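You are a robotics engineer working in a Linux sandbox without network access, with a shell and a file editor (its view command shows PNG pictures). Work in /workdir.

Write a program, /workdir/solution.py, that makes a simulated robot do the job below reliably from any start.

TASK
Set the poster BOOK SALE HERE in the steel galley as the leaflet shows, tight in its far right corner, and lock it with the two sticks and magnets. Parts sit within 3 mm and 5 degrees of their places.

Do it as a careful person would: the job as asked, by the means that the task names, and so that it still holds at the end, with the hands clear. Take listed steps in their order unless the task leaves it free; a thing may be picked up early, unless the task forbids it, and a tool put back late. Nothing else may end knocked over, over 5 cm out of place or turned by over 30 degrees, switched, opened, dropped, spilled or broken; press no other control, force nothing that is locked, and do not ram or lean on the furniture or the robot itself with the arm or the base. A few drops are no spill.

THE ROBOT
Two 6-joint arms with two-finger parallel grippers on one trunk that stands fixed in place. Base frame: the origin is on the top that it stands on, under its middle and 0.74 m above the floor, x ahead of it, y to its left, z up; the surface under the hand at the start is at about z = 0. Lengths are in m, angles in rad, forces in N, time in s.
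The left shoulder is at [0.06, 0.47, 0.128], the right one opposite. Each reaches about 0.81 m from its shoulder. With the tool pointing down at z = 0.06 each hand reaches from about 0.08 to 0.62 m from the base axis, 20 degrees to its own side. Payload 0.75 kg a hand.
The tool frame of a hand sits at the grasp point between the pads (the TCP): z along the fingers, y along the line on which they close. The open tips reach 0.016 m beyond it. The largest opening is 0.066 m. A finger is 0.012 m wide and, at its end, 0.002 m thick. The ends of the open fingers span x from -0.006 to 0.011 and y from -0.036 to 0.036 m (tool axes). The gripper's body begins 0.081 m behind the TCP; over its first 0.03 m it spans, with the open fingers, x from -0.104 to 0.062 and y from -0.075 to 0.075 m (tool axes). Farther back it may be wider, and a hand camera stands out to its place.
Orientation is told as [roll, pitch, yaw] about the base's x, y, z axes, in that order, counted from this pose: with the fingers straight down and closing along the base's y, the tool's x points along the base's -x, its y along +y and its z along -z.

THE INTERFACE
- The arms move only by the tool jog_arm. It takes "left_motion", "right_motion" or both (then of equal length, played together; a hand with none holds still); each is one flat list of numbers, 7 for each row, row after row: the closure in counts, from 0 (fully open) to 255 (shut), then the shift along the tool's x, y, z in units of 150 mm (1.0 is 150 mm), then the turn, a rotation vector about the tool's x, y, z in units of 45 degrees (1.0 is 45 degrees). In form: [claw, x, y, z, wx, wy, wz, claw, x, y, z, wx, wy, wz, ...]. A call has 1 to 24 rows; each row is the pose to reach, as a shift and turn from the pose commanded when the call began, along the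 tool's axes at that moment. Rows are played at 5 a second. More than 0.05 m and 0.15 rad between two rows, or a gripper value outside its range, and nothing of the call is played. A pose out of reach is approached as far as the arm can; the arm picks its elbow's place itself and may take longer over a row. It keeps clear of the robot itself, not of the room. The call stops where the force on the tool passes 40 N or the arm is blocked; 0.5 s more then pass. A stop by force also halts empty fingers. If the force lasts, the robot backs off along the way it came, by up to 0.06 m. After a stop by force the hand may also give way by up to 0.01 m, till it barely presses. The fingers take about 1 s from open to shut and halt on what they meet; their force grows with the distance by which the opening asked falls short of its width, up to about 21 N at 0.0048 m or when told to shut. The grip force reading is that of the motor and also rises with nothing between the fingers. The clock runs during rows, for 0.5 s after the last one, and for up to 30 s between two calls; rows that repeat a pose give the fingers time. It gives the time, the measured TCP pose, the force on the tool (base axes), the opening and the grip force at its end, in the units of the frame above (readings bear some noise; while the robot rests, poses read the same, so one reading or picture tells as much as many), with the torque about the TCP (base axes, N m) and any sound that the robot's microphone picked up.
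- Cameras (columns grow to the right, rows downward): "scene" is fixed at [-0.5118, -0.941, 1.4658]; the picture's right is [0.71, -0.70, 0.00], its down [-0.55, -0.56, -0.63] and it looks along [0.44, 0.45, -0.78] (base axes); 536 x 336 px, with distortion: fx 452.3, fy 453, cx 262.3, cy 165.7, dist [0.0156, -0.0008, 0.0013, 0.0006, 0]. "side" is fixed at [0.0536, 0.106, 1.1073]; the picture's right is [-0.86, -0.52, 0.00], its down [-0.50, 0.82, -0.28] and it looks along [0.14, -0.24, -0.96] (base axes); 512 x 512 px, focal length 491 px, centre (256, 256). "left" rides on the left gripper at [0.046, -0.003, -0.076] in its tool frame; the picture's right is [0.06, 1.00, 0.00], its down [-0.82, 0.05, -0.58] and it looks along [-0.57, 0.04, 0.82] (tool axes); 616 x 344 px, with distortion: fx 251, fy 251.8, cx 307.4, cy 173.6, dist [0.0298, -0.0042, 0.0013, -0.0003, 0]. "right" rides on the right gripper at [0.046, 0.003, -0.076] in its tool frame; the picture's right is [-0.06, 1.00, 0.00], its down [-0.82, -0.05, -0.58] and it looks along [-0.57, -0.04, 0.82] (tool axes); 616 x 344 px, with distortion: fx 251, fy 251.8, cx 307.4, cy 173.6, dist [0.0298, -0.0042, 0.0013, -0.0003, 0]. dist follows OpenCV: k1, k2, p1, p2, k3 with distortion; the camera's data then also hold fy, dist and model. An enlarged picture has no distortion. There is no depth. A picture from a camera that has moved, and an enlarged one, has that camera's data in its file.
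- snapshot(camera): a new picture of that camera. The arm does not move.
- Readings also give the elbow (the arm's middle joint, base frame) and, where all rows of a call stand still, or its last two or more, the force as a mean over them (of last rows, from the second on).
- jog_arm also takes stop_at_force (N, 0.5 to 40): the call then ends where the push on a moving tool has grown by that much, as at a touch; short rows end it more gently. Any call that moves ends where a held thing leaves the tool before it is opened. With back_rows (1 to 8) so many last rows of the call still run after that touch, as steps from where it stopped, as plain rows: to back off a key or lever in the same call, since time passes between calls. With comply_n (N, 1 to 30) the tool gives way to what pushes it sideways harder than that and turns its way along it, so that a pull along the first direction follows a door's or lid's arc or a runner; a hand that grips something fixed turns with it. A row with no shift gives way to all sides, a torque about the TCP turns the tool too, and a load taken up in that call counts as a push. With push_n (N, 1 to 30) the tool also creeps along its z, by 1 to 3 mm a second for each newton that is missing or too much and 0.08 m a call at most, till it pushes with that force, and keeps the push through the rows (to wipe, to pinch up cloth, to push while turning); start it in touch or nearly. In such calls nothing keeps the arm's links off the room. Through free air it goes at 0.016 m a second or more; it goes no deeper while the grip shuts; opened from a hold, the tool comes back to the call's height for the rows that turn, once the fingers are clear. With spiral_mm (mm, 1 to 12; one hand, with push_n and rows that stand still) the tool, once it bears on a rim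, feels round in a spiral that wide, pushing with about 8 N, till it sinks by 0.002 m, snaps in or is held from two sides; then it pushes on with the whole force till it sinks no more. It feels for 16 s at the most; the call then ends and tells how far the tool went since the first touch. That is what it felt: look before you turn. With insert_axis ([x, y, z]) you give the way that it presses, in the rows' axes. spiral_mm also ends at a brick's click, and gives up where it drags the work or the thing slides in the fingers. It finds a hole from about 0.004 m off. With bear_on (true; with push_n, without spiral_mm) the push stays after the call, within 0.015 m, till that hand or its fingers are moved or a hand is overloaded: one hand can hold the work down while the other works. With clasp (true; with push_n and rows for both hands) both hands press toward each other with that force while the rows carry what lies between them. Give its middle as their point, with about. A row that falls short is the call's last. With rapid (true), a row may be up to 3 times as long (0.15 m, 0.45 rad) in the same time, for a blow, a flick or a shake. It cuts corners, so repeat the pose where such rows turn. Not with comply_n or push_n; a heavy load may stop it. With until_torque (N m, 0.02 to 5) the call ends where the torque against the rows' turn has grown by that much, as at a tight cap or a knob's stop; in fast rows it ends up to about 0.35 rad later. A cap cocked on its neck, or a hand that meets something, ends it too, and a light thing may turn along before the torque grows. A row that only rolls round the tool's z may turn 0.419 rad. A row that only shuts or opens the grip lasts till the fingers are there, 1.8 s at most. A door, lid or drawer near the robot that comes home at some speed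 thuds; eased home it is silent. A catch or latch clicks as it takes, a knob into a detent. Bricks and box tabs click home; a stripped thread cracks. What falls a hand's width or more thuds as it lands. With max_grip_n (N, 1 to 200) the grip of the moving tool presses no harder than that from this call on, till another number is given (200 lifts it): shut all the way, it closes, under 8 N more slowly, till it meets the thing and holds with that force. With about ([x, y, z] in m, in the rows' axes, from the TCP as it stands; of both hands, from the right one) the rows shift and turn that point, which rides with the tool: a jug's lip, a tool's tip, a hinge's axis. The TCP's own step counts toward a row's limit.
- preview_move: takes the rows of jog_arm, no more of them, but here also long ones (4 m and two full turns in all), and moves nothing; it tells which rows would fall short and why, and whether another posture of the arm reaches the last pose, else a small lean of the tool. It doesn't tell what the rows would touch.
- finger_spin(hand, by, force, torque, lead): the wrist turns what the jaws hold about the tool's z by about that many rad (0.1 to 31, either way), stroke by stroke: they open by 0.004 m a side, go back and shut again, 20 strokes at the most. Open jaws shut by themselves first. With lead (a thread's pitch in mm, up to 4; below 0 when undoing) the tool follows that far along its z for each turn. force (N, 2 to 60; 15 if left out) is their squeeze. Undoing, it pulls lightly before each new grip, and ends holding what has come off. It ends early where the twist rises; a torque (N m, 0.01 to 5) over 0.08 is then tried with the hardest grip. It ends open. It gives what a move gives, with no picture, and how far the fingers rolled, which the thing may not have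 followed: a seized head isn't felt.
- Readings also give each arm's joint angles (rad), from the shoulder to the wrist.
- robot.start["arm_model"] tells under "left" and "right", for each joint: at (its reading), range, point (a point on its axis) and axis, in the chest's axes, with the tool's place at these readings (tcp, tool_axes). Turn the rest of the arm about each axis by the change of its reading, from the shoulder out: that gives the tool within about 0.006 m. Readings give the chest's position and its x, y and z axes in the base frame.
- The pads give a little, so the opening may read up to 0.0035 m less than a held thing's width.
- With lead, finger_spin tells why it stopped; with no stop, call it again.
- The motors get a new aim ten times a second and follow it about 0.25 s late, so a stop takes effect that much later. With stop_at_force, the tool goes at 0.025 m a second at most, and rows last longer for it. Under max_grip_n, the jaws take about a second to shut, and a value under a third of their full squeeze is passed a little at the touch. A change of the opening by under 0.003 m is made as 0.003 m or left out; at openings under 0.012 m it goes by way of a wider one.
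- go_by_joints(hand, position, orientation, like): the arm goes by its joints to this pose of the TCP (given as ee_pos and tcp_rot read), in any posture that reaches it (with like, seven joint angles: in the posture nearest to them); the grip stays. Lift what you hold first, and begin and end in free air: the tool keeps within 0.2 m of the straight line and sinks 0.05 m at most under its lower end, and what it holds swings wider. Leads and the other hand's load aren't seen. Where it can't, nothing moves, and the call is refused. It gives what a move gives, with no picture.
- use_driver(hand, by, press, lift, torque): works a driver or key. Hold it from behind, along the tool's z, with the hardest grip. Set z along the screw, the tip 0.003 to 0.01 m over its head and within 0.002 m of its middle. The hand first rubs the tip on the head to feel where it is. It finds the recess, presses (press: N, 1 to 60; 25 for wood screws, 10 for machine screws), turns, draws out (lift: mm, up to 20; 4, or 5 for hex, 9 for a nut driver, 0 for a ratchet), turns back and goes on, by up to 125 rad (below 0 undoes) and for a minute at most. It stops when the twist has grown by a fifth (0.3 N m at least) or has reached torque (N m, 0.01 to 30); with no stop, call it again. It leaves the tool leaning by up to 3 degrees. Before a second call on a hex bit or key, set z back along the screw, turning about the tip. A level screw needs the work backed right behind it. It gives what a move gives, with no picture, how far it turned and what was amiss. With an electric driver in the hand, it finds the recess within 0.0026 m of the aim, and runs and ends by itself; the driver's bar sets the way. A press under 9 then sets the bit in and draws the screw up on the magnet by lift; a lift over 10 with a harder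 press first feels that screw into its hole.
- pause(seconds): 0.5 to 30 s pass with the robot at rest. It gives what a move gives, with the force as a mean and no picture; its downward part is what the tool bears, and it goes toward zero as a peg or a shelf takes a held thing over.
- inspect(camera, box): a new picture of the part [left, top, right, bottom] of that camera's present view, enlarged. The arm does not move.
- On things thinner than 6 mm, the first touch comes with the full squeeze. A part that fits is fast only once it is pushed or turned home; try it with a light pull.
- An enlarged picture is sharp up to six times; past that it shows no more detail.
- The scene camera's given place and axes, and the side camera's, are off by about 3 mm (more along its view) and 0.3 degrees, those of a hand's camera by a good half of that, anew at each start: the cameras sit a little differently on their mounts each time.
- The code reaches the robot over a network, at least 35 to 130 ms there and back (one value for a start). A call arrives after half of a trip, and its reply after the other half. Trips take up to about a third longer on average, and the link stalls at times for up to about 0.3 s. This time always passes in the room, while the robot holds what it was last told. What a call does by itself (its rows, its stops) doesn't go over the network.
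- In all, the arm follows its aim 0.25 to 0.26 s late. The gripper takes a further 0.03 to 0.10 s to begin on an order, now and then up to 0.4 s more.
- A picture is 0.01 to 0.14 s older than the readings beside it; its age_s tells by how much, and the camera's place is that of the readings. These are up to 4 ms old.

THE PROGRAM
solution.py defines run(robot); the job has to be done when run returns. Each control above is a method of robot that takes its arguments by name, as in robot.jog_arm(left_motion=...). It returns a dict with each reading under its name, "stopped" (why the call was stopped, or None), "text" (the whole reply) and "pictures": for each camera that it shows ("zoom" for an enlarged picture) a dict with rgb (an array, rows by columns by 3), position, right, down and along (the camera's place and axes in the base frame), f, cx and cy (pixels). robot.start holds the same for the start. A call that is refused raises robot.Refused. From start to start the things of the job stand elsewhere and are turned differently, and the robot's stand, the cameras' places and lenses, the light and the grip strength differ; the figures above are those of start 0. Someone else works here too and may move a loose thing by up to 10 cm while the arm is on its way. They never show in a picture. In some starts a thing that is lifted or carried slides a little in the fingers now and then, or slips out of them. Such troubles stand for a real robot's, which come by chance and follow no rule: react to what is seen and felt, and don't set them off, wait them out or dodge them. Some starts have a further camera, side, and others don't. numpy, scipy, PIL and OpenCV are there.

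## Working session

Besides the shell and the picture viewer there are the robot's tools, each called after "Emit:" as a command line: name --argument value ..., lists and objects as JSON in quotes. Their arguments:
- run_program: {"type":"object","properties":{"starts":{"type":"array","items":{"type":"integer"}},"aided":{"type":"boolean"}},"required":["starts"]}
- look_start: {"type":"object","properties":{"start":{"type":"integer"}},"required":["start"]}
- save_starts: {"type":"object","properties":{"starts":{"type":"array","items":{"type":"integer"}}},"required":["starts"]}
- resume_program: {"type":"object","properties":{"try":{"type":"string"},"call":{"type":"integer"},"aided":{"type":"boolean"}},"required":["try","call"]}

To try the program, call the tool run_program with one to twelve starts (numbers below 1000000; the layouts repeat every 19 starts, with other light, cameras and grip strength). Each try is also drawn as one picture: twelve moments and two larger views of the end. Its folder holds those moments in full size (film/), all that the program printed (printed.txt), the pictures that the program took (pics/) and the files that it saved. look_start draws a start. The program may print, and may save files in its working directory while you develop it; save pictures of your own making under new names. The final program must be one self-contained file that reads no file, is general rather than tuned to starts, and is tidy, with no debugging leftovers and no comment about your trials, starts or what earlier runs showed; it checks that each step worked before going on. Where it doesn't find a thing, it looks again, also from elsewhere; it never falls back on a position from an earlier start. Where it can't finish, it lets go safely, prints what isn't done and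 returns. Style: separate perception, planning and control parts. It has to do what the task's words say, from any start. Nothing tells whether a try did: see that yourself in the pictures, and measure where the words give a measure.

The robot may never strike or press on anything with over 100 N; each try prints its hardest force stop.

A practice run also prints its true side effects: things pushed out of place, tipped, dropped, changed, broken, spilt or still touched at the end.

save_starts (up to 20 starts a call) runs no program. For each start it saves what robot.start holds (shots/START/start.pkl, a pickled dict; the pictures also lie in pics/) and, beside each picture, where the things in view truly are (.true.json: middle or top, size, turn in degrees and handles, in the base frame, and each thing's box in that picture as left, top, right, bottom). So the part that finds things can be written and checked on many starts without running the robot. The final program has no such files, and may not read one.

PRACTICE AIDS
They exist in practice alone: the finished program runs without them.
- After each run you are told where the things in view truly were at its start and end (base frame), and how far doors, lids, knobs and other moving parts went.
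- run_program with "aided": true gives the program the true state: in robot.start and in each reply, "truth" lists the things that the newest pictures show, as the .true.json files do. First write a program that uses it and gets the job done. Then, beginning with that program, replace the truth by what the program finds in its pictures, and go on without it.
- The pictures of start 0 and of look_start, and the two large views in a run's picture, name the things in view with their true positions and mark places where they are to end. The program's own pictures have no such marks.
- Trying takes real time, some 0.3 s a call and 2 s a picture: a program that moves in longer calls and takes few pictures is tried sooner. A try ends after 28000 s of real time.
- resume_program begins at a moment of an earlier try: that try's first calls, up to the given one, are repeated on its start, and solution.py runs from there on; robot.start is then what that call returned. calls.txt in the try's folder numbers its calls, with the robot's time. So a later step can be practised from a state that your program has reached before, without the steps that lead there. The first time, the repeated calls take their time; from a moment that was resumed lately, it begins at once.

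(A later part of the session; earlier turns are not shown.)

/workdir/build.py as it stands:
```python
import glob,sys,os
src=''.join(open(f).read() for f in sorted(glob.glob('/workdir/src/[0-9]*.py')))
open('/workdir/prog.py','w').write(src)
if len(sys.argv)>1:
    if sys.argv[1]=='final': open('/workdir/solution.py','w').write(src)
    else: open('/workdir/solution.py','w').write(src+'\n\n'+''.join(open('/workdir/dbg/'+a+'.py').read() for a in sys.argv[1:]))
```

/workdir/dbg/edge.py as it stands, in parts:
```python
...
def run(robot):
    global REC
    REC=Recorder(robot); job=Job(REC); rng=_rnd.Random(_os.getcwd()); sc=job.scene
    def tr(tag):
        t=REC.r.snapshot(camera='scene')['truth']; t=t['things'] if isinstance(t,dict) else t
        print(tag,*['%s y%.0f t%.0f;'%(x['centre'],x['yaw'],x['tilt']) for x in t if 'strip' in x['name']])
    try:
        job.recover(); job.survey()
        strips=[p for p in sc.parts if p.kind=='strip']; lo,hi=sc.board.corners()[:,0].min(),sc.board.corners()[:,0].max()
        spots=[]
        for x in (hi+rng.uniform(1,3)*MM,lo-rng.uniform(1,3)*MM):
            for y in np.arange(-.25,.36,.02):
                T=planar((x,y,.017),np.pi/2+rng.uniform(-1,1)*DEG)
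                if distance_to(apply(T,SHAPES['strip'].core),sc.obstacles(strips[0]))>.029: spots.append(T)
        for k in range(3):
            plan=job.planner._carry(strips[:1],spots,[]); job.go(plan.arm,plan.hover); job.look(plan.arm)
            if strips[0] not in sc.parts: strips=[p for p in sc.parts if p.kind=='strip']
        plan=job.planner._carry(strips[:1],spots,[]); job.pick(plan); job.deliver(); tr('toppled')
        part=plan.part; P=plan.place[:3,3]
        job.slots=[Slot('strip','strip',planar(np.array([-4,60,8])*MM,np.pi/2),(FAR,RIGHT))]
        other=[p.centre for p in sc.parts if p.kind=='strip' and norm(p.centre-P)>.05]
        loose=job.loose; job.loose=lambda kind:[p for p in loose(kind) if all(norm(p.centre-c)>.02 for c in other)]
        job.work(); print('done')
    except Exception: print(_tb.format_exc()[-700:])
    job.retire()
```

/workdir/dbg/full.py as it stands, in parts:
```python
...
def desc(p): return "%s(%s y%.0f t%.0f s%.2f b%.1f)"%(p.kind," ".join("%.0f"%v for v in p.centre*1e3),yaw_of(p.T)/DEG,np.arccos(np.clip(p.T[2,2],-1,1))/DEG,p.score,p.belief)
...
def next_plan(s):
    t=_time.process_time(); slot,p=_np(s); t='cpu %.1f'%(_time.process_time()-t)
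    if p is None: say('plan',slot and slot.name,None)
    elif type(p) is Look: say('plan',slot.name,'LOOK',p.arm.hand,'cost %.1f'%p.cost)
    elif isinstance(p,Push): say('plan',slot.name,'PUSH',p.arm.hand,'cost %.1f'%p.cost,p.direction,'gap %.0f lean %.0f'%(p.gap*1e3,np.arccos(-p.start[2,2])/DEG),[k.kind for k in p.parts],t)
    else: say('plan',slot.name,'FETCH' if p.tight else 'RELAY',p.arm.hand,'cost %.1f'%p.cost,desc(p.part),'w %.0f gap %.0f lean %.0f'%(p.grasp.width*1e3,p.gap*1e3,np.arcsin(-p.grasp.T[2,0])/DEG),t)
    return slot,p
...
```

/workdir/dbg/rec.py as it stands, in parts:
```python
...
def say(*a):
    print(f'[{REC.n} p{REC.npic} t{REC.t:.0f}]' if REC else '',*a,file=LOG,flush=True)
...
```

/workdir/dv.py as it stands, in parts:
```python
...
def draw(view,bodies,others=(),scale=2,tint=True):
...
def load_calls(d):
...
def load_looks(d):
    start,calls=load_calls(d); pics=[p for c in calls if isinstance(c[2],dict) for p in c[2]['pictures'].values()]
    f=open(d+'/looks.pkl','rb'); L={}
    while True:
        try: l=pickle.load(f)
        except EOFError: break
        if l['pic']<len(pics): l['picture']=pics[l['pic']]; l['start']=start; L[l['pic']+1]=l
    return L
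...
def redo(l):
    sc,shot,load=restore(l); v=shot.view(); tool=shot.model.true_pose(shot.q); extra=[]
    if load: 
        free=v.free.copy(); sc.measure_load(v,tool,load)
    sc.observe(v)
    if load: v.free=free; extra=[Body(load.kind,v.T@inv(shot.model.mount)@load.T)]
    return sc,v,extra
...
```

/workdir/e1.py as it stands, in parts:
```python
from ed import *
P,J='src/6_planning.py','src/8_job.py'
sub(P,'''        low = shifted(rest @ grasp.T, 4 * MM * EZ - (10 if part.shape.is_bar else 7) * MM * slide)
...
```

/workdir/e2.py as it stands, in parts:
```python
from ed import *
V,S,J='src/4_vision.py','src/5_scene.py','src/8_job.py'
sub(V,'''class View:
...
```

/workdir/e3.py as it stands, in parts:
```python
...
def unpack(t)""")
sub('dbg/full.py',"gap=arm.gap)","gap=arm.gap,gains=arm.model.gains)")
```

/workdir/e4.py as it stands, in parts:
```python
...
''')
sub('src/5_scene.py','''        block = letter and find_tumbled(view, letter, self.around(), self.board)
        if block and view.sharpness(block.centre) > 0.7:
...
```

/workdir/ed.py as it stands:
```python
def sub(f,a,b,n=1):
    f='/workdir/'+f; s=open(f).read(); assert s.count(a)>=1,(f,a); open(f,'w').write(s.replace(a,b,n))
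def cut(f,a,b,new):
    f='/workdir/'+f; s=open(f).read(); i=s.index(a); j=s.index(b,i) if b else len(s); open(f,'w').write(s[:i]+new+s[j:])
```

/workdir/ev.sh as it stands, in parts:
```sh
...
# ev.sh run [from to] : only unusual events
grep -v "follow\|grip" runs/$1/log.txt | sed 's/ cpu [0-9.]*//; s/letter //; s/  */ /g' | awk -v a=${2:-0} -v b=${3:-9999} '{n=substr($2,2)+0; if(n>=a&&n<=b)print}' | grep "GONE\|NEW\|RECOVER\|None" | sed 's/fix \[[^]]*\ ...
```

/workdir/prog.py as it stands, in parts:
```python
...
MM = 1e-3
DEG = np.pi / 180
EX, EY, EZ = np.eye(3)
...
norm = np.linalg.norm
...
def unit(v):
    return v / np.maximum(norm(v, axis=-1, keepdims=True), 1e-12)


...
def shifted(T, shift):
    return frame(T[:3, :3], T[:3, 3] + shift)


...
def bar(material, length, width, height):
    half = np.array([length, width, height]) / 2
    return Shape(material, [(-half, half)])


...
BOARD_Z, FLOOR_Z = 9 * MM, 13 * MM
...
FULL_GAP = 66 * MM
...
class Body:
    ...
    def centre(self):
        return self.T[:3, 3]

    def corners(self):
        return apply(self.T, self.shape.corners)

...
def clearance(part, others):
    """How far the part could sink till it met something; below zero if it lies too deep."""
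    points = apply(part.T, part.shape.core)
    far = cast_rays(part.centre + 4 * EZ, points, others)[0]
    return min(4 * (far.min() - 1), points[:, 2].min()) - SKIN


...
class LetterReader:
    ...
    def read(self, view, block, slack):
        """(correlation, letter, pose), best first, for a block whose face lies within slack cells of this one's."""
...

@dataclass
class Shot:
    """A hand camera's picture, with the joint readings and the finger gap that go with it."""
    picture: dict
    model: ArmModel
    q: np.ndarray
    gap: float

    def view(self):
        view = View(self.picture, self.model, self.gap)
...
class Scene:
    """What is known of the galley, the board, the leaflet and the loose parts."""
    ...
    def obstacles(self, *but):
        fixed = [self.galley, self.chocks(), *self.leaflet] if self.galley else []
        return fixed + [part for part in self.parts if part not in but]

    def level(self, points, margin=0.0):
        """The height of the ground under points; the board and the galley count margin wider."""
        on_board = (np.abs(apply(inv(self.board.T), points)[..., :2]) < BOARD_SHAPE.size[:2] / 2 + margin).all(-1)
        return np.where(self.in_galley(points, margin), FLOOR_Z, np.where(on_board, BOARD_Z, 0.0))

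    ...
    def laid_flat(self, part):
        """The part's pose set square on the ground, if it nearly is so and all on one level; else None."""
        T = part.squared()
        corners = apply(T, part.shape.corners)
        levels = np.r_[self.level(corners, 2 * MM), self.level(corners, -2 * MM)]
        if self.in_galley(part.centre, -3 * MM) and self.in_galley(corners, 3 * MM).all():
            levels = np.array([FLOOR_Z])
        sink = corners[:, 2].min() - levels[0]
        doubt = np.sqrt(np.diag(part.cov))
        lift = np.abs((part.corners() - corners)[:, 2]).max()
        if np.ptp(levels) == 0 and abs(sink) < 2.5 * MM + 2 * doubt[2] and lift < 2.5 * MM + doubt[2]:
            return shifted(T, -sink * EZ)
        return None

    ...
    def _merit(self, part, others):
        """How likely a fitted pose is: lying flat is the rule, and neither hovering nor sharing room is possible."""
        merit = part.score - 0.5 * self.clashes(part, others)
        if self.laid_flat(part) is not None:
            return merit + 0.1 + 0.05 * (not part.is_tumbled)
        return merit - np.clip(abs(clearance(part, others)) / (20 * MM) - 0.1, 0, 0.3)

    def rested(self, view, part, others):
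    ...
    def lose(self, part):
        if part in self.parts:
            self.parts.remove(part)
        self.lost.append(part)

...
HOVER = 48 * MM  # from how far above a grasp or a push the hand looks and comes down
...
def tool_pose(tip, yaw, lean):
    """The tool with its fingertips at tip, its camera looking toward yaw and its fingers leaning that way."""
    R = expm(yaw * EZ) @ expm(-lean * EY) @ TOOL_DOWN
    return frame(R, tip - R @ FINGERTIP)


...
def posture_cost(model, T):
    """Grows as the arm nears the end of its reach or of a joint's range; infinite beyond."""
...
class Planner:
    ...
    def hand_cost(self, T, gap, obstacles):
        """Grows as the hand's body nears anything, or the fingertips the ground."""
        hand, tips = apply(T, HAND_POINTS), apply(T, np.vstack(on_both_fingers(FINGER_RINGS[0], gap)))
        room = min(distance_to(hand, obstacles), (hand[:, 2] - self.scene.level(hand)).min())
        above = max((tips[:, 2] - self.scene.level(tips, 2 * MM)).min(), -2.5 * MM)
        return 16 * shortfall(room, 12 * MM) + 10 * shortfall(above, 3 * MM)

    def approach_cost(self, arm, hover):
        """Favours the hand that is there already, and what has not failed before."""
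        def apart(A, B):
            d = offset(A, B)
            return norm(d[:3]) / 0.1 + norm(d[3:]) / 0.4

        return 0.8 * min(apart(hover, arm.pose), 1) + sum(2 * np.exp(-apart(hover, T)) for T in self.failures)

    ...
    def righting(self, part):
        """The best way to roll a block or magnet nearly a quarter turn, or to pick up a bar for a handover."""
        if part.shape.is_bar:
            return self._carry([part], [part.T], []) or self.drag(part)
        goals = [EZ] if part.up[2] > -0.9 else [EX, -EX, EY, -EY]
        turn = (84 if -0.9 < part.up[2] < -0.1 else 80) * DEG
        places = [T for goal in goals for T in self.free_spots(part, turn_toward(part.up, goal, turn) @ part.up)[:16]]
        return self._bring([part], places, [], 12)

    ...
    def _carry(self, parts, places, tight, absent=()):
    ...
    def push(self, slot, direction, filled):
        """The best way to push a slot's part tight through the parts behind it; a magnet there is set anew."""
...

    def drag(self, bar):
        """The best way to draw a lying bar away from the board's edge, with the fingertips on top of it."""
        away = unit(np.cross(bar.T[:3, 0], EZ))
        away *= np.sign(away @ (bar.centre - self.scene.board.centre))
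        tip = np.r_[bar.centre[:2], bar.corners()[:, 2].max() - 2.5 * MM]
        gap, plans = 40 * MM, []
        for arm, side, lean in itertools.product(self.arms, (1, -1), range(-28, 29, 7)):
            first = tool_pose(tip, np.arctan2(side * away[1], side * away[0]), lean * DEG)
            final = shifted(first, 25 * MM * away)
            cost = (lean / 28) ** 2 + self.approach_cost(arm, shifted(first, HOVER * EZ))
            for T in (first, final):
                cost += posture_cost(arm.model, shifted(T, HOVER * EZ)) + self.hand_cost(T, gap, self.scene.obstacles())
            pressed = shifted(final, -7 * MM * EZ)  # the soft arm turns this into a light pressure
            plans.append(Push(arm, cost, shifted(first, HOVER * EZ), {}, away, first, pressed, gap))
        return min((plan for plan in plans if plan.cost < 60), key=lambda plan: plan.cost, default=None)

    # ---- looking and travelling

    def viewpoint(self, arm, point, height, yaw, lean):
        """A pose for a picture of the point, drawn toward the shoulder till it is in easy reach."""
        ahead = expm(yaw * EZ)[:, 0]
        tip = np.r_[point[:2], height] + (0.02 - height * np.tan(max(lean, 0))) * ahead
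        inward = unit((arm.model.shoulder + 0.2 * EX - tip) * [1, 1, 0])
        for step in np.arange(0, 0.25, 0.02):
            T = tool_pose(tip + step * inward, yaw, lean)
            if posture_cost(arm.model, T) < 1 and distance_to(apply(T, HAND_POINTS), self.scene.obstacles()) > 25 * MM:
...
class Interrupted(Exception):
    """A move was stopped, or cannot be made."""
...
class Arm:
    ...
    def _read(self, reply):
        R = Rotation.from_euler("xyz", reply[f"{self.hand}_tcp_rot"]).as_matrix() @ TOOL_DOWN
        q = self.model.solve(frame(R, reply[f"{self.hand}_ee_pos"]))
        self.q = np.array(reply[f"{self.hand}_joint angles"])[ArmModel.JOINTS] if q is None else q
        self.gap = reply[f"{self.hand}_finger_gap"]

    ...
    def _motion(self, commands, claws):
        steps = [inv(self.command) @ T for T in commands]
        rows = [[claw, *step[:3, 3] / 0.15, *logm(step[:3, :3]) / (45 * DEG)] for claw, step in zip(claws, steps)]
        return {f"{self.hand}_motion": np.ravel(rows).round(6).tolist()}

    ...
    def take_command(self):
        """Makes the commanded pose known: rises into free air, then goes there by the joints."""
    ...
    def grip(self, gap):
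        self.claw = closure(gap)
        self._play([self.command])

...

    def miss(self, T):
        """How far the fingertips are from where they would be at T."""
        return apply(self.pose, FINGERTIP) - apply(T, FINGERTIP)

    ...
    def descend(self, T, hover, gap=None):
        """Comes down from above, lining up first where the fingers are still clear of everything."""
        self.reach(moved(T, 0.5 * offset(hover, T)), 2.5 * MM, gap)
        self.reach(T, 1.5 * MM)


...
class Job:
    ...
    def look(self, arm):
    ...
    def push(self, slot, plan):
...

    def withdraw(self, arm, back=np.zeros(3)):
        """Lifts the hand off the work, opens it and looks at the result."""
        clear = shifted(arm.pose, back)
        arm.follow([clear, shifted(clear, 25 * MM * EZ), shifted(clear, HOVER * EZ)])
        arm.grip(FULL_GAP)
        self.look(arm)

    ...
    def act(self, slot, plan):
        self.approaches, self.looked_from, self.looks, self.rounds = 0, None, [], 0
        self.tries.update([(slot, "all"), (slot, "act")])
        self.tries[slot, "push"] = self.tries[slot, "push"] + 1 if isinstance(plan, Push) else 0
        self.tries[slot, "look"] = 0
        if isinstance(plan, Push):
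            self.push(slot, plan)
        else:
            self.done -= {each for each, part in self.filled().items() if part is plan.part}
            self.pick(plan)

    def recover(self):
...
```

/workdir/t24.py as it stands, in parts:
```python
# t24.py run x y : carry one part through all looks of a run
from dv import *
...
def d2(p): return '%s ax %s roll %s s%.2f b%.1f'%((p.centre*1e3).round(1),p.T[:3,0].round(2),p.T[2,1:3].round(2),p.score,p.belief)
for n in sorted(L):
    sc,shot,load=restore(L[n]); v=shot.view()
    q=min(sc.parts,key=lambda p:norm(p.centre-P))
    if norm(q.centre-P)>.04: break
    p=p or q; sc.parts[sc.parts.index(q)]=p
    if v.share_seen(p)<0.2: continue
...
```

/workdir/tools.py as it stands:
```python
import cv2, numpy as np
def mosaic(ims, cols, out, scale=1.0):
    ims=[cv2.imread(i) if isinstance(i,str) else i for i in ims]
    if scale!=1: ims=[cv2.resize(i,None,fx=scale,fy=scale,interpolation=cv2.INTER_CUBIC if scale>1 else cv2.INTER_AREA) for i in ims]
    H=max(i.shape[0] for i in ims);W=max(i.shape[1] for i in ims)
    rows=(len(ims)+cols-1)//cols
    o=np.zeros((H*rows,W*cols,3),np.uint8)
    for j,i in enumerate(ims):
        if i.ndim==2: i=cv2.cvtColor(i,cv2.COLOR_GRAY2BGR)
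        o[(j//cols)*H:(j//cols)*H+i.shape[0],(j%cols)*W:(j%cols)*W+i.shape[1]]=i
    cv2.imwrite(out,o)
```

```bash
cd /workdir; awk '/RECOVER/{c++} c>=2' runs/022_start18/log.txt | sed 's/cpu [0-9.]*//; s/  */ /g' | cut -c1-150 | sed -n 17,40p; python - <<'E'
from dv import *
s,c=load_calls('runs/022_start18')
k=0
for i,(n,kw,r) in enumerate(c):
    if isinstance(r,dict) and r.get('stopped') and k<3:
        k+=1; print(i+1,r['left_ee_pos'],r['left_ft_force'],'before',c[i-1][2]['left_ee_pos'],c[i-1][2]['left_ft_force']); print((np.array(kw['left_motion']).reshape(-1,7)[:,1:4]*150).round(1).tolist())
E
```

```text
[91 p34 t145] grip 66 -> 65.9
[92 p35 t145] look l fix [-0.4 2.8 -1.4] 0.3 |
[92 p35 t145] plan strip PUSH left cost 0.9 [-1. 0.1 -0. ] gap 40 lean 7 [] 
[93 p35 t149] follow l [ 4.5 26. -6. ] to [201.2 349.8 53.6] miss [-0. 0. -1.1] rot 0.3 gap 65.9
[94 p36 t149] look l fix [-1.2 2.1 -1.9] 0.3 |
[94 p36 t149] plan strip PUSH left cost 0.2 [-1. 0.1 -0. ] gap 40 lean 7 [] 
[95 p36 t151] follow l [ 0.7 -1.4 -21.2] to [200.9 350.5 29.5] miss [ 0.1 -0.2 -0.7] rot 0.3 gap 40.0
[96 p36 t153] follow l [ -0.1 0.3 -23.3] to [200.9 350.5 5.5] miss [0.3 0.1 2.8] rot 0.1 gap 40.0
[97 p36 t154] follow l [-0.3 -0.1 -2.8] to [200.9 350.5 5.5] miss [ 0.5 -0.2 2.7] rot 0.2 gap 40.2
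[98 p36 t155] follow l [-0.5 0.1 -2.7] to [200.9 350.5 5.5] miss [ 0.8 -0.3 2.6] rot 0.3 gap 40.2
[99 p36 t157] follow l [-0.7 0.2 -2.7] to [200.9 350.5 5.5] miss [ 0.8 -0.4 2.6] rot 0.4 gap 40.2
[100 p36 t159] RECOVER 'stopped in row 7 (left hand): the force on the tool passed its limit at 40 N (the readings are from after the stop); the comma
[103 p36 t162] grip 66 -> 65.9
[104 p37 t162] look l fix [-1.2 2.7 -2. ] 0.4 |
[104 p37 t162] plan strip PUSH left cost 1.9 [-1. 0.1 -0. ] gap 40 lean 28 [] 
[106 p37 t169] follow l [ 10.7 5.5 -12. ] to [201.1 350.3 53.5] miss [ 0.4 -0.2 -2. ] rot 0.3 gap 65.9
[107 p38 t169] look l fix [-1.2 2.5 -0.3] 0.4 |
[107 p38 t169] plan strip PUSH left cost 1.1 [-1. 0.1 -0. ] gap 40 lean 28 [] 
[108 p38 t172] follow l [ -0.6 -0.9 -21.4] to [201.2 350.5 29.6] miss [ 0.2 0.2 -1. ] rot 0.3 gap 40.0
[109 p38 t173] follow l [ -0.1 -0.3 -23. ] to [201.2 350.5 5.6] miss [ 0.5 -0.3 5.4] rot 0.2 gap 40.2
[110 p38 t175] follow l [-0.6 0.3 -5.4] to [201.2 350.5 5.6] miss [ 0.6 -0.4 5.4] rot 0.3 gap 40.2
[111 p38 t176] follow l [-0.6 0.4 -5.4] to [201.2 350.5 5.6] miss [ 0.6 -0.5 5.4] rot 0.3 gap 40.2
[112 p38 t177] follow l [-0.6 0.5 -5.4] to [201.2 350.5 5.6] miss [ 0.6 -0.6 5.4] rot 0.3 gap 40.2
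[112 p38 t177] RECOVER "something is in the hand's way"
100 [0.1944, 0.3451, 0.0244] [-1.8, 3.3, 4.0] before [0.2062, 0.3482, 0.0234] [-2.9, 2.3, 20.1]
[[6.0, -0.8, -0.6], [11.3, -0.6, 2.0], [16.5, -0.5, 4.6], [21.7, -0.4, 7.2], [27.0, -0.3, 9.8], [29.6, 0.6, 10.9], [29.6, 0.6, 10.9], [25.9, 0.2, 10.1]]
123 [0.2078, 0.3489, 0.0223] [-0.2, 1.8, 7.3] before [0.2078, 0.3489, 0.0221] [-0.3, 3.4, 22.8]
[[3.7, 2.1, 3.3], [1.5, 1.9, 6.2], [1.5, 1.9, 6.2], [-0.2, -0.0, 0.2]]
132 [0.2038, 0.3472, 0.0243] [-1.3, 1.5, 7.0] before [0.2036, 0.3475, 0.0241] [-7.5, 6.9, 26.7]
[[3.9, 2.5, 2.4], [3.6, 1.8, 5.0], [3.6, 1.8, 5.0], [-0.1, -0.1, 0.1]]
```

```bash
cd /workdir; cp old/src_ctx10a/6_planning.py old/src_ctx10a/8_job.py src/; python - <<'E'
from ed import *
sub('src/6_planning.py','''            return self._carry([part], [part.T], [])
''','''            return self._carry([part], [part.T], []) or self.drag(part)
''')
sub('src/6_planning.py','''    # ---- looking and travelling
''','''    def drag(self, bar):
        """The best way to draw a lying bar away from the board's edge, with the fingertips on top of it."""
        away = unit(np.cross(bar.T[:3, 0], EZ))
        away *= np.sign(away @ (bar.centre - self.scene.board.centre))
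        tip = np.r_[bar.centre[:2], BOARD_Z + 3 * MM] + 2 * MM * away
        stroke, gap, plans = 20 * MM * away, 40 * MM, []
        for arm, side, lean in itertools.product(self.arms, (1, -1), range(-14, 15, 7)):
            start = tool_pose(tip, np.arctan2(side * away[1], side * away[0]), lean * DEG)
            hover = shifted(start, HOVER * EZ)
            cost = (lean / 14) ** 2 + self.approach_cost(arm, hover)
            for T in (start, shifted(start, stroke)):
                cost += posture_cost(arm.model, shifted(T, HOVER * EZ)) + self.hand_cost(T, gap, self.scene.obstacles())
            plans.append(Drag(arm, cost, hover, bar, start, stroke, gap))
        return min((plan for plan in plans if plan.cost < 60), key=lambda plan: plan.cost, default=None)

    # ---- looking and travelling
''')
open('src/6_planning.py','a').write('''

@dataclass
class Drag(Look):
    bar: Body
    start: np.ndarray
    stroke: np.ndarray
    gap: float
''')
sub('src/7_control.py','''    def miss(self, T):
''','''    def wipe(self, stroke):
        """Sinks onto what lies just under the fingertips, draws it along with a light pressure, and rises."""
        way = [shifted(self.command, share * stroke) for share in np.linspace(-1, 1, 20).clip(0)]
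        try:
            self._read(self.robot.jog_arm(**self._motion(way, [self.claw] * len(way)), push_n=2))
        except self.robot.Refused as refusal:
            raise Interrupted(str(refusal)) from refusal
        self.take_command()

    def miss(self, T):
''')
sub('src/8_job.py','''    def withdraw(self, arm, back''','''    def drag(self, plan):
        plan.arm.descend(plan.start, plan.hover, plan.gap)
        plan.arm.wipe(plan.stroke)
        plan.bar.T = shifted(plan.bar.T, plan.stroke)
        self.scene.lose(plan.bar)
        plan.arm.grip(FULL_GAP)
        self.look(plan.arm)

    def withdraw(self, arm, back''')
sub('src/8_job.py','''            self.push(slot, plan)
        else:
''','''            self.push(slot, plan)
        elif isinstance(plan, Drag):
            self.drag(plan)
        else:
''')
sub('src/5_scene.py','''        return merit - np.clip(abs(clearance(part, others)) / (20 * MM) - 0.1, 0, 0.3)
''','''        misplaced = abs(clearance(part, others))
        if self.level(part.centre, 3 * MM) == 0:  # the board alone bears nothing that has its middle beside it
            misplaced = max(misplaced, clearance(part, [other for other in others if other is not self.board]))
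        return merit - np.clip(misplaced / (20 * MM) - 0.1, 0, 0.3)
''')
s=open('dbg/full.py').read()
s=s.replace("    elif type(p) is Look:","    elif type(p) is Drag: say('plan',slot.name,'DRAG',p.arm.hand,'cost %.1f'%p.cost,desc(p.bar))\n    elif type(p) is Look:")
open('dbg/full.py','w').write(s)
s=open('dbg/edge.py').read().replace(">.029",">.02").replace("rng.uniform(1,3)","rng.uniform(0,2)")
open('dbg/edge.py','w').write(s)
E
sed -i 's/for n in sorted(L):/for n in [n for n in sorted(L) if int(sys.argv[4])<=n<=int(sys.argv[5])]:/; s/p=p or q; sc.parts/p=q; sc.parts/' t24.py
python t24.py runs/022_start6 0.52 0.272 33 37; python t24.py runs/022_start18 0.2 0.347 33 35;  python t24.py runs/021_start18 0.2 0.347 33 35; python build.py rec full edge; awk 'length>120' prog.py
```

```text
33 sh 1.42 share 1.00 [518.7 270.9  14.6] ax [0.02 0.99 0.14] roll [-0.99 -0.01] s0.74 b3.0
34 sh 1.47 share 1.00 [519.1 270.5  14.7] ax [0.01 0.99 0.17] roll [-0.99  0.  ] s0.84 b3.0
35 sh 1.48 share 1.00 [519.4 270.1  14. ] ax [0.02 0.99 0.17] roll [-0.99 -0.01] s0.90 b3.0
36 sh 1.44 share 1.00 [519.1 270.6  14.5] ax [0.02 0.99 0.15] roll [-0.99 -0.  ] s0.90 b3.0
37 sh 1.36 share 0.86 [519.3 270.6  14. ] ax [0.01 0.99 0.14] roll [-0.99 -0.01] s0.92 b3.0
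33 sh 1.40 share 1.00 [203.9 348.2  13.1] ax [-0.    1.   -0.09] roll [1.   0.01] s0.63 b3.2
34 sh 1.37 share 1.00 [201.9 348.3   8.2] ax [ 0.05  1.   -0.  ] roll [ 1.   -0.01] s0.91 b3.2
35 sh 1.40 share 1.00 [201.2 349.8   4. ] ax [ 0.05  1.   -0.  ] roll [1. 0.] s0.90 b3.2
33 sh 1.41 share 1.00 [203.7 346.7  14.3] ax [-0.01  0.99 -0.1 ] roll [ 0.99 -0.03] s0.70 b3.2
34 sh 1.34 share 1.00 [201.3 348.9   4. ] ax [0.03 1.   0.  ] roll [ 1. -0.] s0.90 b3.2
35 sh 1.64 share 0.85 [201.1 349.1   4. ] ax [ 0.03  1.   -0.  ] roll [ 1. -0.] s0.93 b3.2
```

```bash
cd /workdir; cat > t27.py <<'E'
from dv import *
L=load_looks(sys.argv[1]); ims=[]
def d2(p): return '%s ax %s roll %s s%.2f'%((p.centre*1e3).round(1),p.T[:3,0].round(2),p.T[2,1:3].round(2),p.score)
om=Scene._merit
def merit(s,p,o):
    m=om(s,p,o)
    if p.kind=='strip' and norm(p.centre[:2]-P)<.03: print('  ',d2(p),'flat' if s.laid_flat(p) is not None else '','cl %.1f m %.2f'%(clearance(p,o)*1e3,m))
    return m
Scene._merit=merit; P=np.array([float(sys.argv[2]),float(sys.argv[3])])
for n in map(int,sys.argv[4:]):
    sc,v,_=redo(L[n]); p=min(sc.parts,key=lambda p:norm(p.centre[:2]-P)); print(n,'board',sc.board.corners()[:,0].max().round(4),d2(p))
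    ims+=[draw(v,[],[],3,False)[:700,700:1150],draw(v,[p,sc.board],[],3,False)[:700,700:1150]]
mosaic(ims,4,'tmp/a.png')
E
python t27.py runs/022_start6 0.52 0.272 34 | uniq
```

```text
   [520.4 270.2   4. ] ax [0.03 1.   0.  ] roll [-1.  0.] s0.74  cl -0.1 m 0.74
   [519.2 276.9  13. ] ax [0.02 1.   0.  ] roll [-1. -0.] s0.71  cl 9.0 m 0.41
   [519.1 270.3  14.4] ax [0.02 0.98 0.17] roll [-0.99 -0.  ] s0.83  cl 0.6 m 0.83
   [520.4 270.2   4. ] ax [0.02 1.   0.  ] roll [-1.  0.] s0.75  cl -0.1 m 0.75
   [519.2 276.9  13. ] ax [0.02 1.   0.  ] roll [-1. -0.] s0.71  cl 9.0 m 0.41
   [519.1 270.5  14.5] ax [0.01 0.99 0.17] roll [-0.99  0.01] s0.84  cl 0.8 m 0.84
   [515. 270.   8.] ax [0.01 1.   0.  ] roll [-0.  1.] s0.46  cl -0.0 m 0.46
   [516.8 269.2  17. ] ax [ 0.02  1.   -0.  ] roll [-0.  1.] s0.40  cl 9.0 m 0.10
   [517.4 269.6  17.1] ax [-0.    0.96  0.29] roll [-0.16  0.94] s0.26  cl -7.7 m -0.02
   [515. 270.   8.] ax [0.01 1.   0.  ] roll [-0.  1.] s0.46  cl -0.0 m 0.46
   [519.1 270.5  14.5] ax [0.01 0.99 0.17] roll [-0.99  0.01] s0.84  cl 0.8 m 0.84
   [519.1 270.5  14.7] ax [0.01 0.99 0.17] roll [-0.99  0.  ] s0.84  cl 1.0 m 0.84
34 board 0.5106 [519.1 270.5  14.7] ax [0.01 0.99 0.17] roll [-0.99  0.  ] s0.84
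```

View /workdir/tmp/a.png

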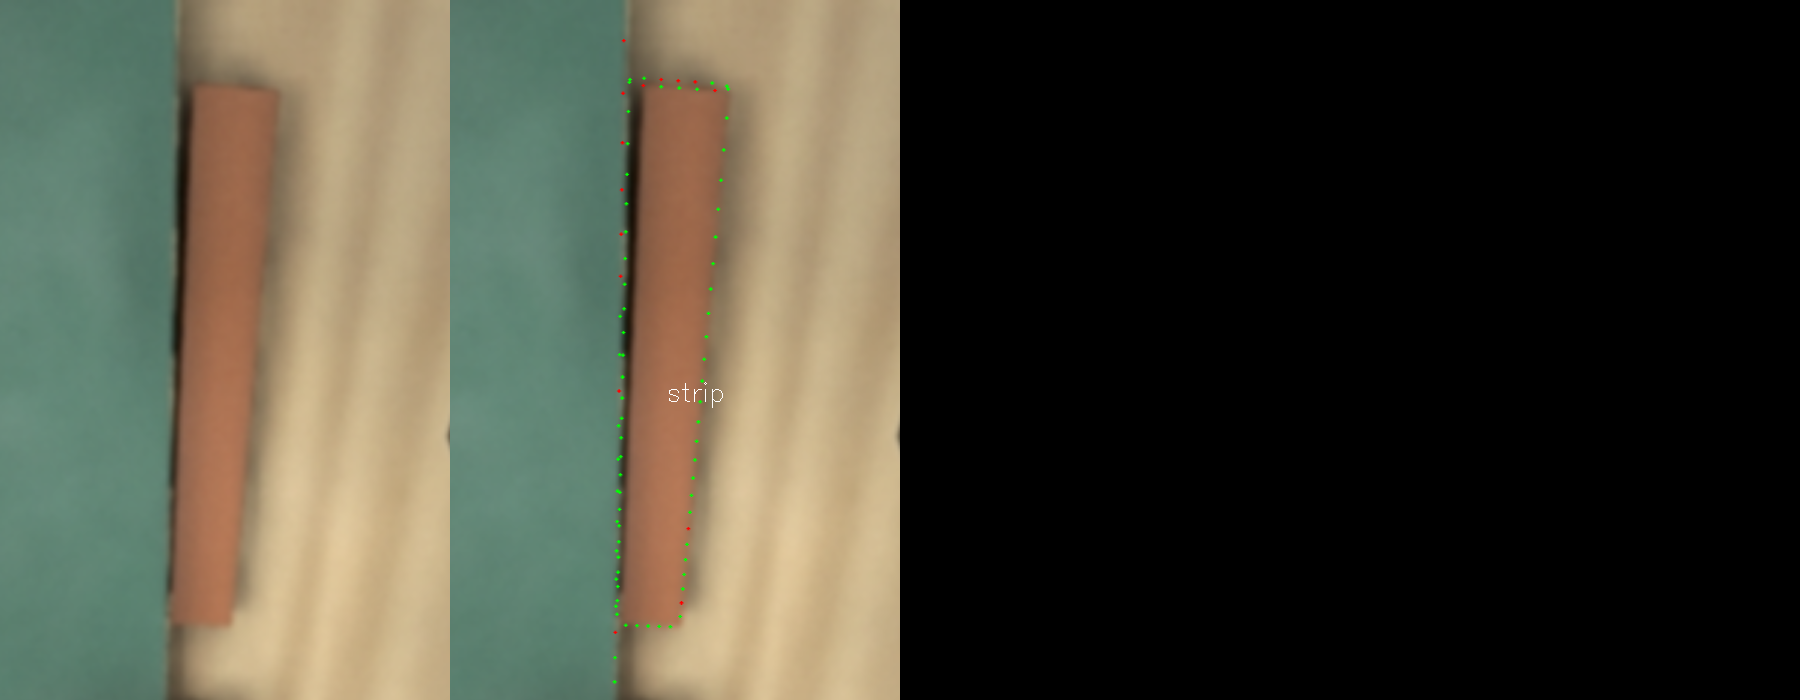

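```bash
cd /workdir; python - <<'E'
from ed import *
sub('src/5_scene.py','''            levels = np.array([FLOOR_Z])
''','''            levels = np.array([FLOOR_Z])
        elif part.shape.is_bar and not self.level(corners, -2 * MM).any():
            levels = np.zeros(1)
''')
E
python t24.py runs/022_start6 0.52 0.272 33 37; python t24.py runs/022_start18 0.2 0.347 33 34; python build.py rec full edge; awk 'length>120' prog.py
```

```text
33 sh 1.42 share 1.00 [518.7 270.9  14.6] ax [0.02 0.99 0.14] roll [-0.99 -0.01] s0.74 b3.0
34 sh 1.47 share 1.00 [519.1 270.5  14.7] ax [0.01 0.99 0.17] roll [-0.99  0.  ] s0.84 b3.0
35 sh 1.48 share 1.00 [519.4 270.1  14. ] ax [0.02 0.99 0.17] roll [-0.99 -0.01] s0.90 b3.0
36 sh 1.36 share 1.00 [520.3 268.8   3.9] ax [0.03 1.   0.  ] roll [-1. -0.] s0.81 b3.0
37 sh 1.36 share 0.86 [519.3 270.6  14. ] ax [0.01 0.99 0.14] roll [-0.99 -0.01] s0.92 b3.0
33 sh 1.35 share 1.00 [201.  348.9   6. ] ax [0.06 1.   0.03] roll [ 1.   -0.02] s0.90 b0.0
34 sh 1.37 share 1.00 [201.9 348.3   8.2] ax [ 0.05  1.   -0.  ] roll [ 1.   -0.01] s0.91 b3.2
```

Emit:
run_program --starts '[6,14,18,37]' --aided true

```text
start 6: the program ran to its end; ended at 635 s after 365 calls; force stops 0; side effects: none; picture: runs/023_start6/film.png
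truly, at the start (base frame, m): letter b block middle [0.279, -0.43, 0.021], turned -35.0 degrees; letter o block middle [0.212, 0.175, 0.021], turned 12.0 degrees; letter o block middle [0.344, -0.405, 0.021], turned -26.0 degrees; letter k block middle [0.174, 0.384, 0.012], turned -65.0 degrees; thin spacing strip middle [0.355, 0.171, 0.017], turned 25.0 degrees; letter s block middle [0.236, -0.245, 0.021], turned 115.0 degrees; letter a block middle [0.304, 0.38, 0.021], turned 8.0 degrees; letter l block middle [0.385, 0.282, 0.021], turned -58.0 degrees; letter e block middle [0.173, 0.06, 0.012], turned -125.0 degrees; thin spacing strip middle [0.5, 0.11, 0.017], turned -5.0 degrees; letter h block middle [0.506, 0.163, 0.021], turned 110.0 degrees; letter e block middle [0.212, -0.382, 0.021], turned -176.0 degrees; letter r block middle [0.172, -0.25, 0.012], turned -116.0 degrees; letter e block middle [0.326, -0.277, 0.021], turned 84.0 degrees; long side stick middle [0.405, -0.245, 0.017], turned -90.0 degrees; short foot stick middle [0.453, -0.268, 0.017], turned 96.0 degrees
truly, at the end (base frame, m): letter b block middle [0.279, -0.43, 0.021], turned -35.0 degrees; letter o block middle [0.212, 0.175, 0.021], turned 12.0 degrees; letter o block middle [0.344, -0.405, 0.021], turned -26.0 degrees; letter k block middle [0.174, 0.384, 0.012], turned -65.0 degrees; thin spacing strip middle [0.521, 0.272, 0.004], turned 89.0 degrees; letter s block middle [0.236, -0.245, 0.021], turned 115.0 degrees; letter a block middle [0.304, 0.38, 0.021], turned 8.0 degrees; letter l block middle [0.385, 0.282, 0.021], turned -58.0 degrees; letter e block middle [0.173, 0.06, 0.012], turned -125.0 degrees; thin spacing strip middle [0.5, 0.11, 0.017],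 turned -5.0 degrees; letter h block middle [0.506, 0.163, 0.021], turned 110.0 degrees; letter e block middle [0.212, -0.382, 0.021], turned -176.0 degrees; letter r block middle [0.172, -0.25, 0.012], turned -116.0 degrees; letter e block middle [0.326, -0.277, 0.021], turned 84.0 degrees; long side stick middle [0.405, -0.245, 0.017], turned -90.0 degrees; short foot stick middle [0.453, -0.268, 0.017], turned 96.0 degrees
toppled [0.521, 0.272, 0.004] y89 t90; [0.5, 0.11, 0.017] y-5 t0;
Setback: the grasp missed
Setback: the grasp missed
Setback: the grasp missed
Setback: the grasp missed
Setback: the grasp missed
Setback: the grasp missed
Setback: the grasp missed
Setback: the grasp missed
Setback: the grasp missed
Setback: the grasp missed
Setback: the grasp missed
Setback: the grasp missed
Setback: the grasp missed
Setback: the grasp missed
Setback: the grasp missed
Setback: the grasp missed
Setback: the grasp missed
Setback: the grasp missed
Setback: the grasp missed
Setback: the grasp missed
Setback: the grasp missed
Setback: the grasp missed
Setback: the grasp missed
Setback: the grasp missed
Traceback (most recent call last):
  File "solution.py", line 2566, in run
    job.work(); print('done')
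    ~~~~~~~~^^
  File "solution.py", line 2428, in work
    if self.step():
       ~~~~~~~~~^^
  File "solution.py", line 2535, in step
    try: return _step(s)
                ~~~~~^^^
  File "solution.py", line 2355, in step
    raise Stuck(f"no way was found to set {slot.name}")
<run_path>.Stuck: no way was found to set strip

start 14: the program ran to its end; ended at 312 s after 181 calls; force stops 0; side effects: none; picture: runs/023_start14/film.png
truly, at the start (base frame, m): letter b block middle [0.199, -0.431, 0.018], turned -83.0 degrees; letter o block middle [0.227, 0.363, 0.021], turned 102.0 degrees; letter o block middle [0.444, -0.45, 0.021], turned 113.0 degrees; letter k block middle [0.169, 0.224, 0.012], turned 90.0 degrees; thin spacing strip middle [0.405, 0.165, 0.017], turned -90.0 degrees; letter s block middle [0.255, -0.197, 0.021], turned 165.0 degrees; letter a block middle [0.453, 0.233, 0.021], turned 1.0 degrees; letter l block middle [0.337, 0.206, 0.021], turned 161.0 degrees; letter e block middle [0.2, 0.142, 0.017], turned -2.0 degrees; thin spacing strip middle [0.48, 0.123, 0.017], turned -23.0 degrees; letter h block middle [0.337, 0.104, 0.021], turned 100.0 degrees; letter e block middle [0.191, -0.349, 0.017], turned 45.0 degrees; letter r block middle [0.176, -0.286, 0.012], turned -54.0 degrees; letter e block middle [0.299, -0.26, 0.021], turned -143.0 degrees; long side stick middle [0.405, -0.245, 0.017], turned -90.0 degrees; short foot stick middle [0.46, -0.245, 0.017], turned -90.0 degrees
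truly, at the end (base frame, m): letter b block middle [0.199, -0.431, 0.018], turned -83.0 degrees; letter o block middle [0.227, 0.363, 0.021], turned 102.0 degrees; letter o block middle [0.444, -0.45, 0.021], turned 113.0 degrees; letter k block middle [0.169, 0.224, 0.012], turned 90.0 degrees; thin spacing strip middle [0.435, -0.071, 0.021], turned -90.0 degrees; letter s block middle [0.255, -0.197, 0.021], turned 165.0 degrees; letter a block middle [0.453, 0.233, 0.021], turned 1.0 degrees; letter l block middle [0.337, 0.206, 0.021], turned 161.0 degrees; letter e block middle [0.2, 0.142, 0.017], turned -2.0 degrees; thin spacing strip middle [0.48, 0.123, 0.017], turned -23.0 degrees; letter h block middle [0.337, 0.104, 0.021], turned 100.0 degrees; letter e block middle [0.191, -0.349, 0.017], turned 45.0 degrees; letter r block middle [0.176, -0.286, 0.012], turned -54.0 degrees; letter e block middle [0.299, -0.26, 0.021], turned -143.0 degrees; long side stick middle [0.405, -0.245, 0.017], turned -90.0 degrees; short foot stick middle [0.46, -0.245, 0.017], turned -90.0 degrees
toppled [0.522, 0.24, 0.004] y-88 t90; [0.48, 0.123, 0.017] y-23 t0;
Setback: the grasp missed
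Setback: the grasp missed
Setback: the grasp missed
done

start 18: the program ran to its end; ended at 289 s after 163 calls; force stops 0; side effects: none; picture: runs/023_start18/film.png
truly, at the start (base frame, m): letter b block middle [0.168, -0.315, 0.012], turned -111.0 degrees; letter o block middle [0.277, 0.348, 0.021], turned -8.0 degrees; letter o block middle [0.358, -0.267, 0.021], turned 107.0 degrees; letter k block middle [0.056, 0.092, 0.012], turned 118.0 degrees; thin spacing strip middle [0.405, 0.165, 0.017], turned -90.0 degrees; letter s block middle [0.192, -0.235, 0.012], turned -6.0 degrees; letter a block middle [0.488, 0.001, 0.021], turned 139.0 degrees; letter l block middle [0.495, 0.293, 0.021], turned -162.0 degrees; letter e block middle [0.182, 0.02, 0.012], turned 146.0 degrees; thin spacing strip middle [0.499, 0.155, 0.017], turned 62.0 degrees; letter h block middle [0.333, 0.121, 0.021], turned -86.0 degrees; letter e block middle [0.132, -0.08, 0.012], turned 50.0 degrees; letter r block middle [0.255, -0.191, 0.021], turned -88.0 degrees; letter e block middle [0.395, -0.365, 0.021], turned 37.0 degrees; long side stick middle [0.405, -0.245, 0.017], turned -90.0 degrees; short foot stick middle [0.48, -0.339, 0.017], turned -69.0 degrees
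truly, at the end (base frame, m): letter b block middle [0.168, -0.315, 0.012], turned -111.0 degrees; letter o block middle [0.277, 0.348, 0.021], turned -8.0 degrees; letter o block middle [0.358, -0.267, 0.021], turned 107.0 degrees; letter k block middle [0.056, 0.092, 0.012], turned 118.0 degrees; thin spacing strip middle [0.435, -0.071, 0.021], turned -90.0 degrees; letter s block middle [0.192, -0.235, 0.012], turned -6.0 degrees; letter a block middle [0.488, 0.001, 0.021], turned 139.0 degrees; letter l block middle [0.495, 0.293, 0.021], turned -162.0 degrees; letter e block middle [0.182, 0.02, 0.012], turned 146.0 degrees; thin spacing strip middle [0.499, 0.155, 0.017], turned 62.0 degrees; letter h block middle [0.333, 0.121, 0.021], turned -86.0 degrees; letter e block middle [0.132, -0.08, 0.012], turned 50.0 degrees; letter r block middle [0.255, -0.191, 0.021], turned -88.0 degrees; letter e block middle [0.395, -0.365, 0.021], turned 37.0 degrees; long side stick middle [0.405, -0.245, 0.017], turned -90.0 degrees; short foot stick middle [0.48, -0.339, 0.017], turned -69.0 degrees
toppled [0.201, 0.149, 0.004] y-90 t90; [0.499, 0.155, 0.017] y62 t0;
done

start 37: the program ran to its end; ended at 336 s after 201 calls; force stops 0; side effects: none; picture: runs/023_start37/film.png
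truly, at the start (base frame, m): letter b block middle [0.168, -0.315, 0.012], turned -111.0 degrees; letter o block middle [0.277, 0.348, 0.021], turned -8.0 degrees; letter o block middle [0.358, -0.267, 0.021], turned 107.0 degrees; letter k block middle [0.056, 0.092, 0.012], turned 118.0 degrees; thin spacing strip middle [0.405, 0.165, 0.017], turned -90.0 degrees; letter s block middle [0.192, -0.235, 0.012], turned -6.0 degrees; letter a block middle [0.488, 0.001, 0.021], turned 139.0 degrees; letter l block middle [0.495, 0.293, 0.021], turned -162.0 degrees; letter e block middle [0.182, 0.02, 0.012], turned 146.0 degrees; thin spacing strip middle [0.499, 0.155, 0.017], turned 62.0 degrees; letter h block middle [0.333, 0.121, 0.021], turned -86.0 degrees; letter e block middle [0.132, -0.08, 0.012], turned 50.0 degrees; letter r block middle [0.255, -0.191, 0.021], turned -88.0 degrees; letter e block middle [0.395, -0.365, 0.021], turned 37.0 degrees; long side stick middle [0.405, -0.245, 0.017], turned -90.0 degrees; short foot stick middle [0.48, -0.339, 0.017], turned -69.0 degrees
truly, at the end (base frame, m): letter b block middle [0.168, -0.315, 0.012], turned -111.0 degrees; letter o block middle [0.277, 0.348, 0.021], turned -8.0 degrees; letter o block middle [0.358, -0.267, 0.021], turned 107.0 degrees; letter k block middle [0.056, 0.092, 0.012], turned 118.0 degrees; thin spacing strip middle [0.435, -0.071, 0.021], turned -90.0 degrees; letter s block middle [0.192, -0.235, 0.012], turned -6.0 degrees; letter a block middle [0.488, 0.001, 0.021], turned 139.0 degrees; letter l block middle [0.495, 0.293, 0.021], turned -162.0 degrees; letter e block middle [0.182, 0.02, 0.012], turned 146.0 degrees; thin spacing strip middle [0.499, 0.155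, 0.017], turned 62.0 degrees; letter h block middle [0.333, 0.121, 0.021], turned -86.0 degrees; letter e block middle [0.132, -0.08, 0.012], turned 50.0 degrees; letter r block middle [0.255, -0.191, 0.021], turned -88.0 degrees; letter e block middle [0.395, -0.365, 0.021], turned 37.0 degrees; long side stick middle [0.405, -0.245, 0.017], turned -90.0 degrees; short foot stick middle [0.48, -0.339, 0.017], turned -69.0 degrees
toppled [0.2, 0.147, 0.004] y-90 t90; [0.499, 0.155, 0.017] y62 t0;
done
```

```bash
cd /workdir; for s in 6 14 18 37; do echo == $s; awk '/RECOVER/{c++} c>=2' runs/023_start$s/log.txt | grep " plan \|GONE\|NEW\|RECOVER\|grip 0" | sed 's/fix \[[^]]*\] [0-9.]* //; s/cpu [0-9.]*//; s/  */ /g' | cut -c1-130 | head -8; done
```

```text
== 6
[80 p33 t132] RECOVER None
[80 p33 t132] plan strip RELAY left cost 4.0 strip(514 270 17 y89 t1 s0.54 b3.1) w 8 gap 22 lean -0 
[83 p33 t137] grip 0 -> 0.0
[84 p33 t139] RECOVER 'the grasp missed'
[87 p34 t142] plan strip RELAY left cost 0.8 strip(519 270 16 y86 t87 s0.68 b3.1) w 16 gap 30 lean 0 
[90 p35 t149] plan strip RELAY left cost 0.3 strip(520 273 23 y76 t86 s0.80 b3.1) w 16 gap 40 lean 0 
[93 p35 t155] grip 0 -> 0.0
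[94 p35 t156] RECOVER 'the grasp missed'
== 14
[80 p33 t126] RECOVER None
[80 p33 t126] plan strip RELAY left cost 0.4 strip(525 258 28 y-81 t91 s0.89 b0.0) w 16 gap 40 lean -0 
[82 p34 t128] plan strip RELAY left cost 0.5 strip(526 263 22 y-71 t91 s0.83 b1.5) w 16 gap 40 lean -0 
[85 p34 t133] grip 0 -> 0.0
[86 p34 t134] RECOVER 'the grasp missed'
[89 p35 t138] plan strip RELAY left cost 0.8 strip(526 266 21 y-73 t91 s0.82 b3.1) w 16 gap 40 lean 0 
[92 p36 t145] plan strip RELAY left cost 0.1 strip(527 266 22 y-74 t91 s0.63 b3.1) w 16 gap 40 lean 0 
[95 p36 t150] grip 0 -> 0.0
== 18
[79 p33 t126] RECOVER None
[79 p33 t126] plan strip DRAG left cost 0.8 strip(203 150 4 y90 t90 s0.92 b2.7)
[82 p34 t136] plan strip DRAG left cost 0.1 strip(203 149 4 y90 t90 s0.86 b2.7)
[93 p36 t156] look l NEW strip(199 149 6 y91 t81 s0.91 b0.0) |
[93 p36 t156] plan strip RELAY left cost 28.4 strip(199 149 6 y91 t81 s0.91 b0.0) w 16 gap 40 lean 0 
[95 p37 t161] plan strip DRAG left cost 0.8 strip(200 149 4 y90 t90 s0.81 b0.9)
[97 p38 t166] plan strip DRAG left cost 0.0 strip(200 149 4 y90 t90 s0.74 b1.9)
[104 p39 t177] look l NEW strip(197 149 4 y-89 t91 s0.84 b0.0) |
== 37
[79 p33 t118] RECOVER None
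[79 p33 t118] plan strip DRAG left cost 0.8 strip(203 150 4 y91 t90 s0.62 b2.0)
[82 p34 t128] plan strip DRAG left cost 0.1 strip(202 149 4 y91 t90 s0.99 b2.0)
[89 p35 t139] look l NEW strip(192 148 4 y-90 t93 s0.86 b0.0) |
[89 p35 t139] plan strip RELAY left cost 15.8 strip(192 148 4 y-90 t93 s0.86 b0.0) w 16 gap 22 lean -0 
[91 p36 t143] plan strip RELAY left cost 10.3 strip(191 148 4 y-90 t90 s0.91 b1.1) w 16 gap 33 lean 0 
[93 p37 t147] plan strip RELAY right cost 9.9 strip(192 147 4 y-89 t90 s0.93 b3.0) w 16 gap 32 lean 0 
[97 p38 t158] plan strip RELAY left cost 10.0 strip(191 148 4 y-90 t90 s0.86 b3.0) w 16 gap 33 lean 0 
```

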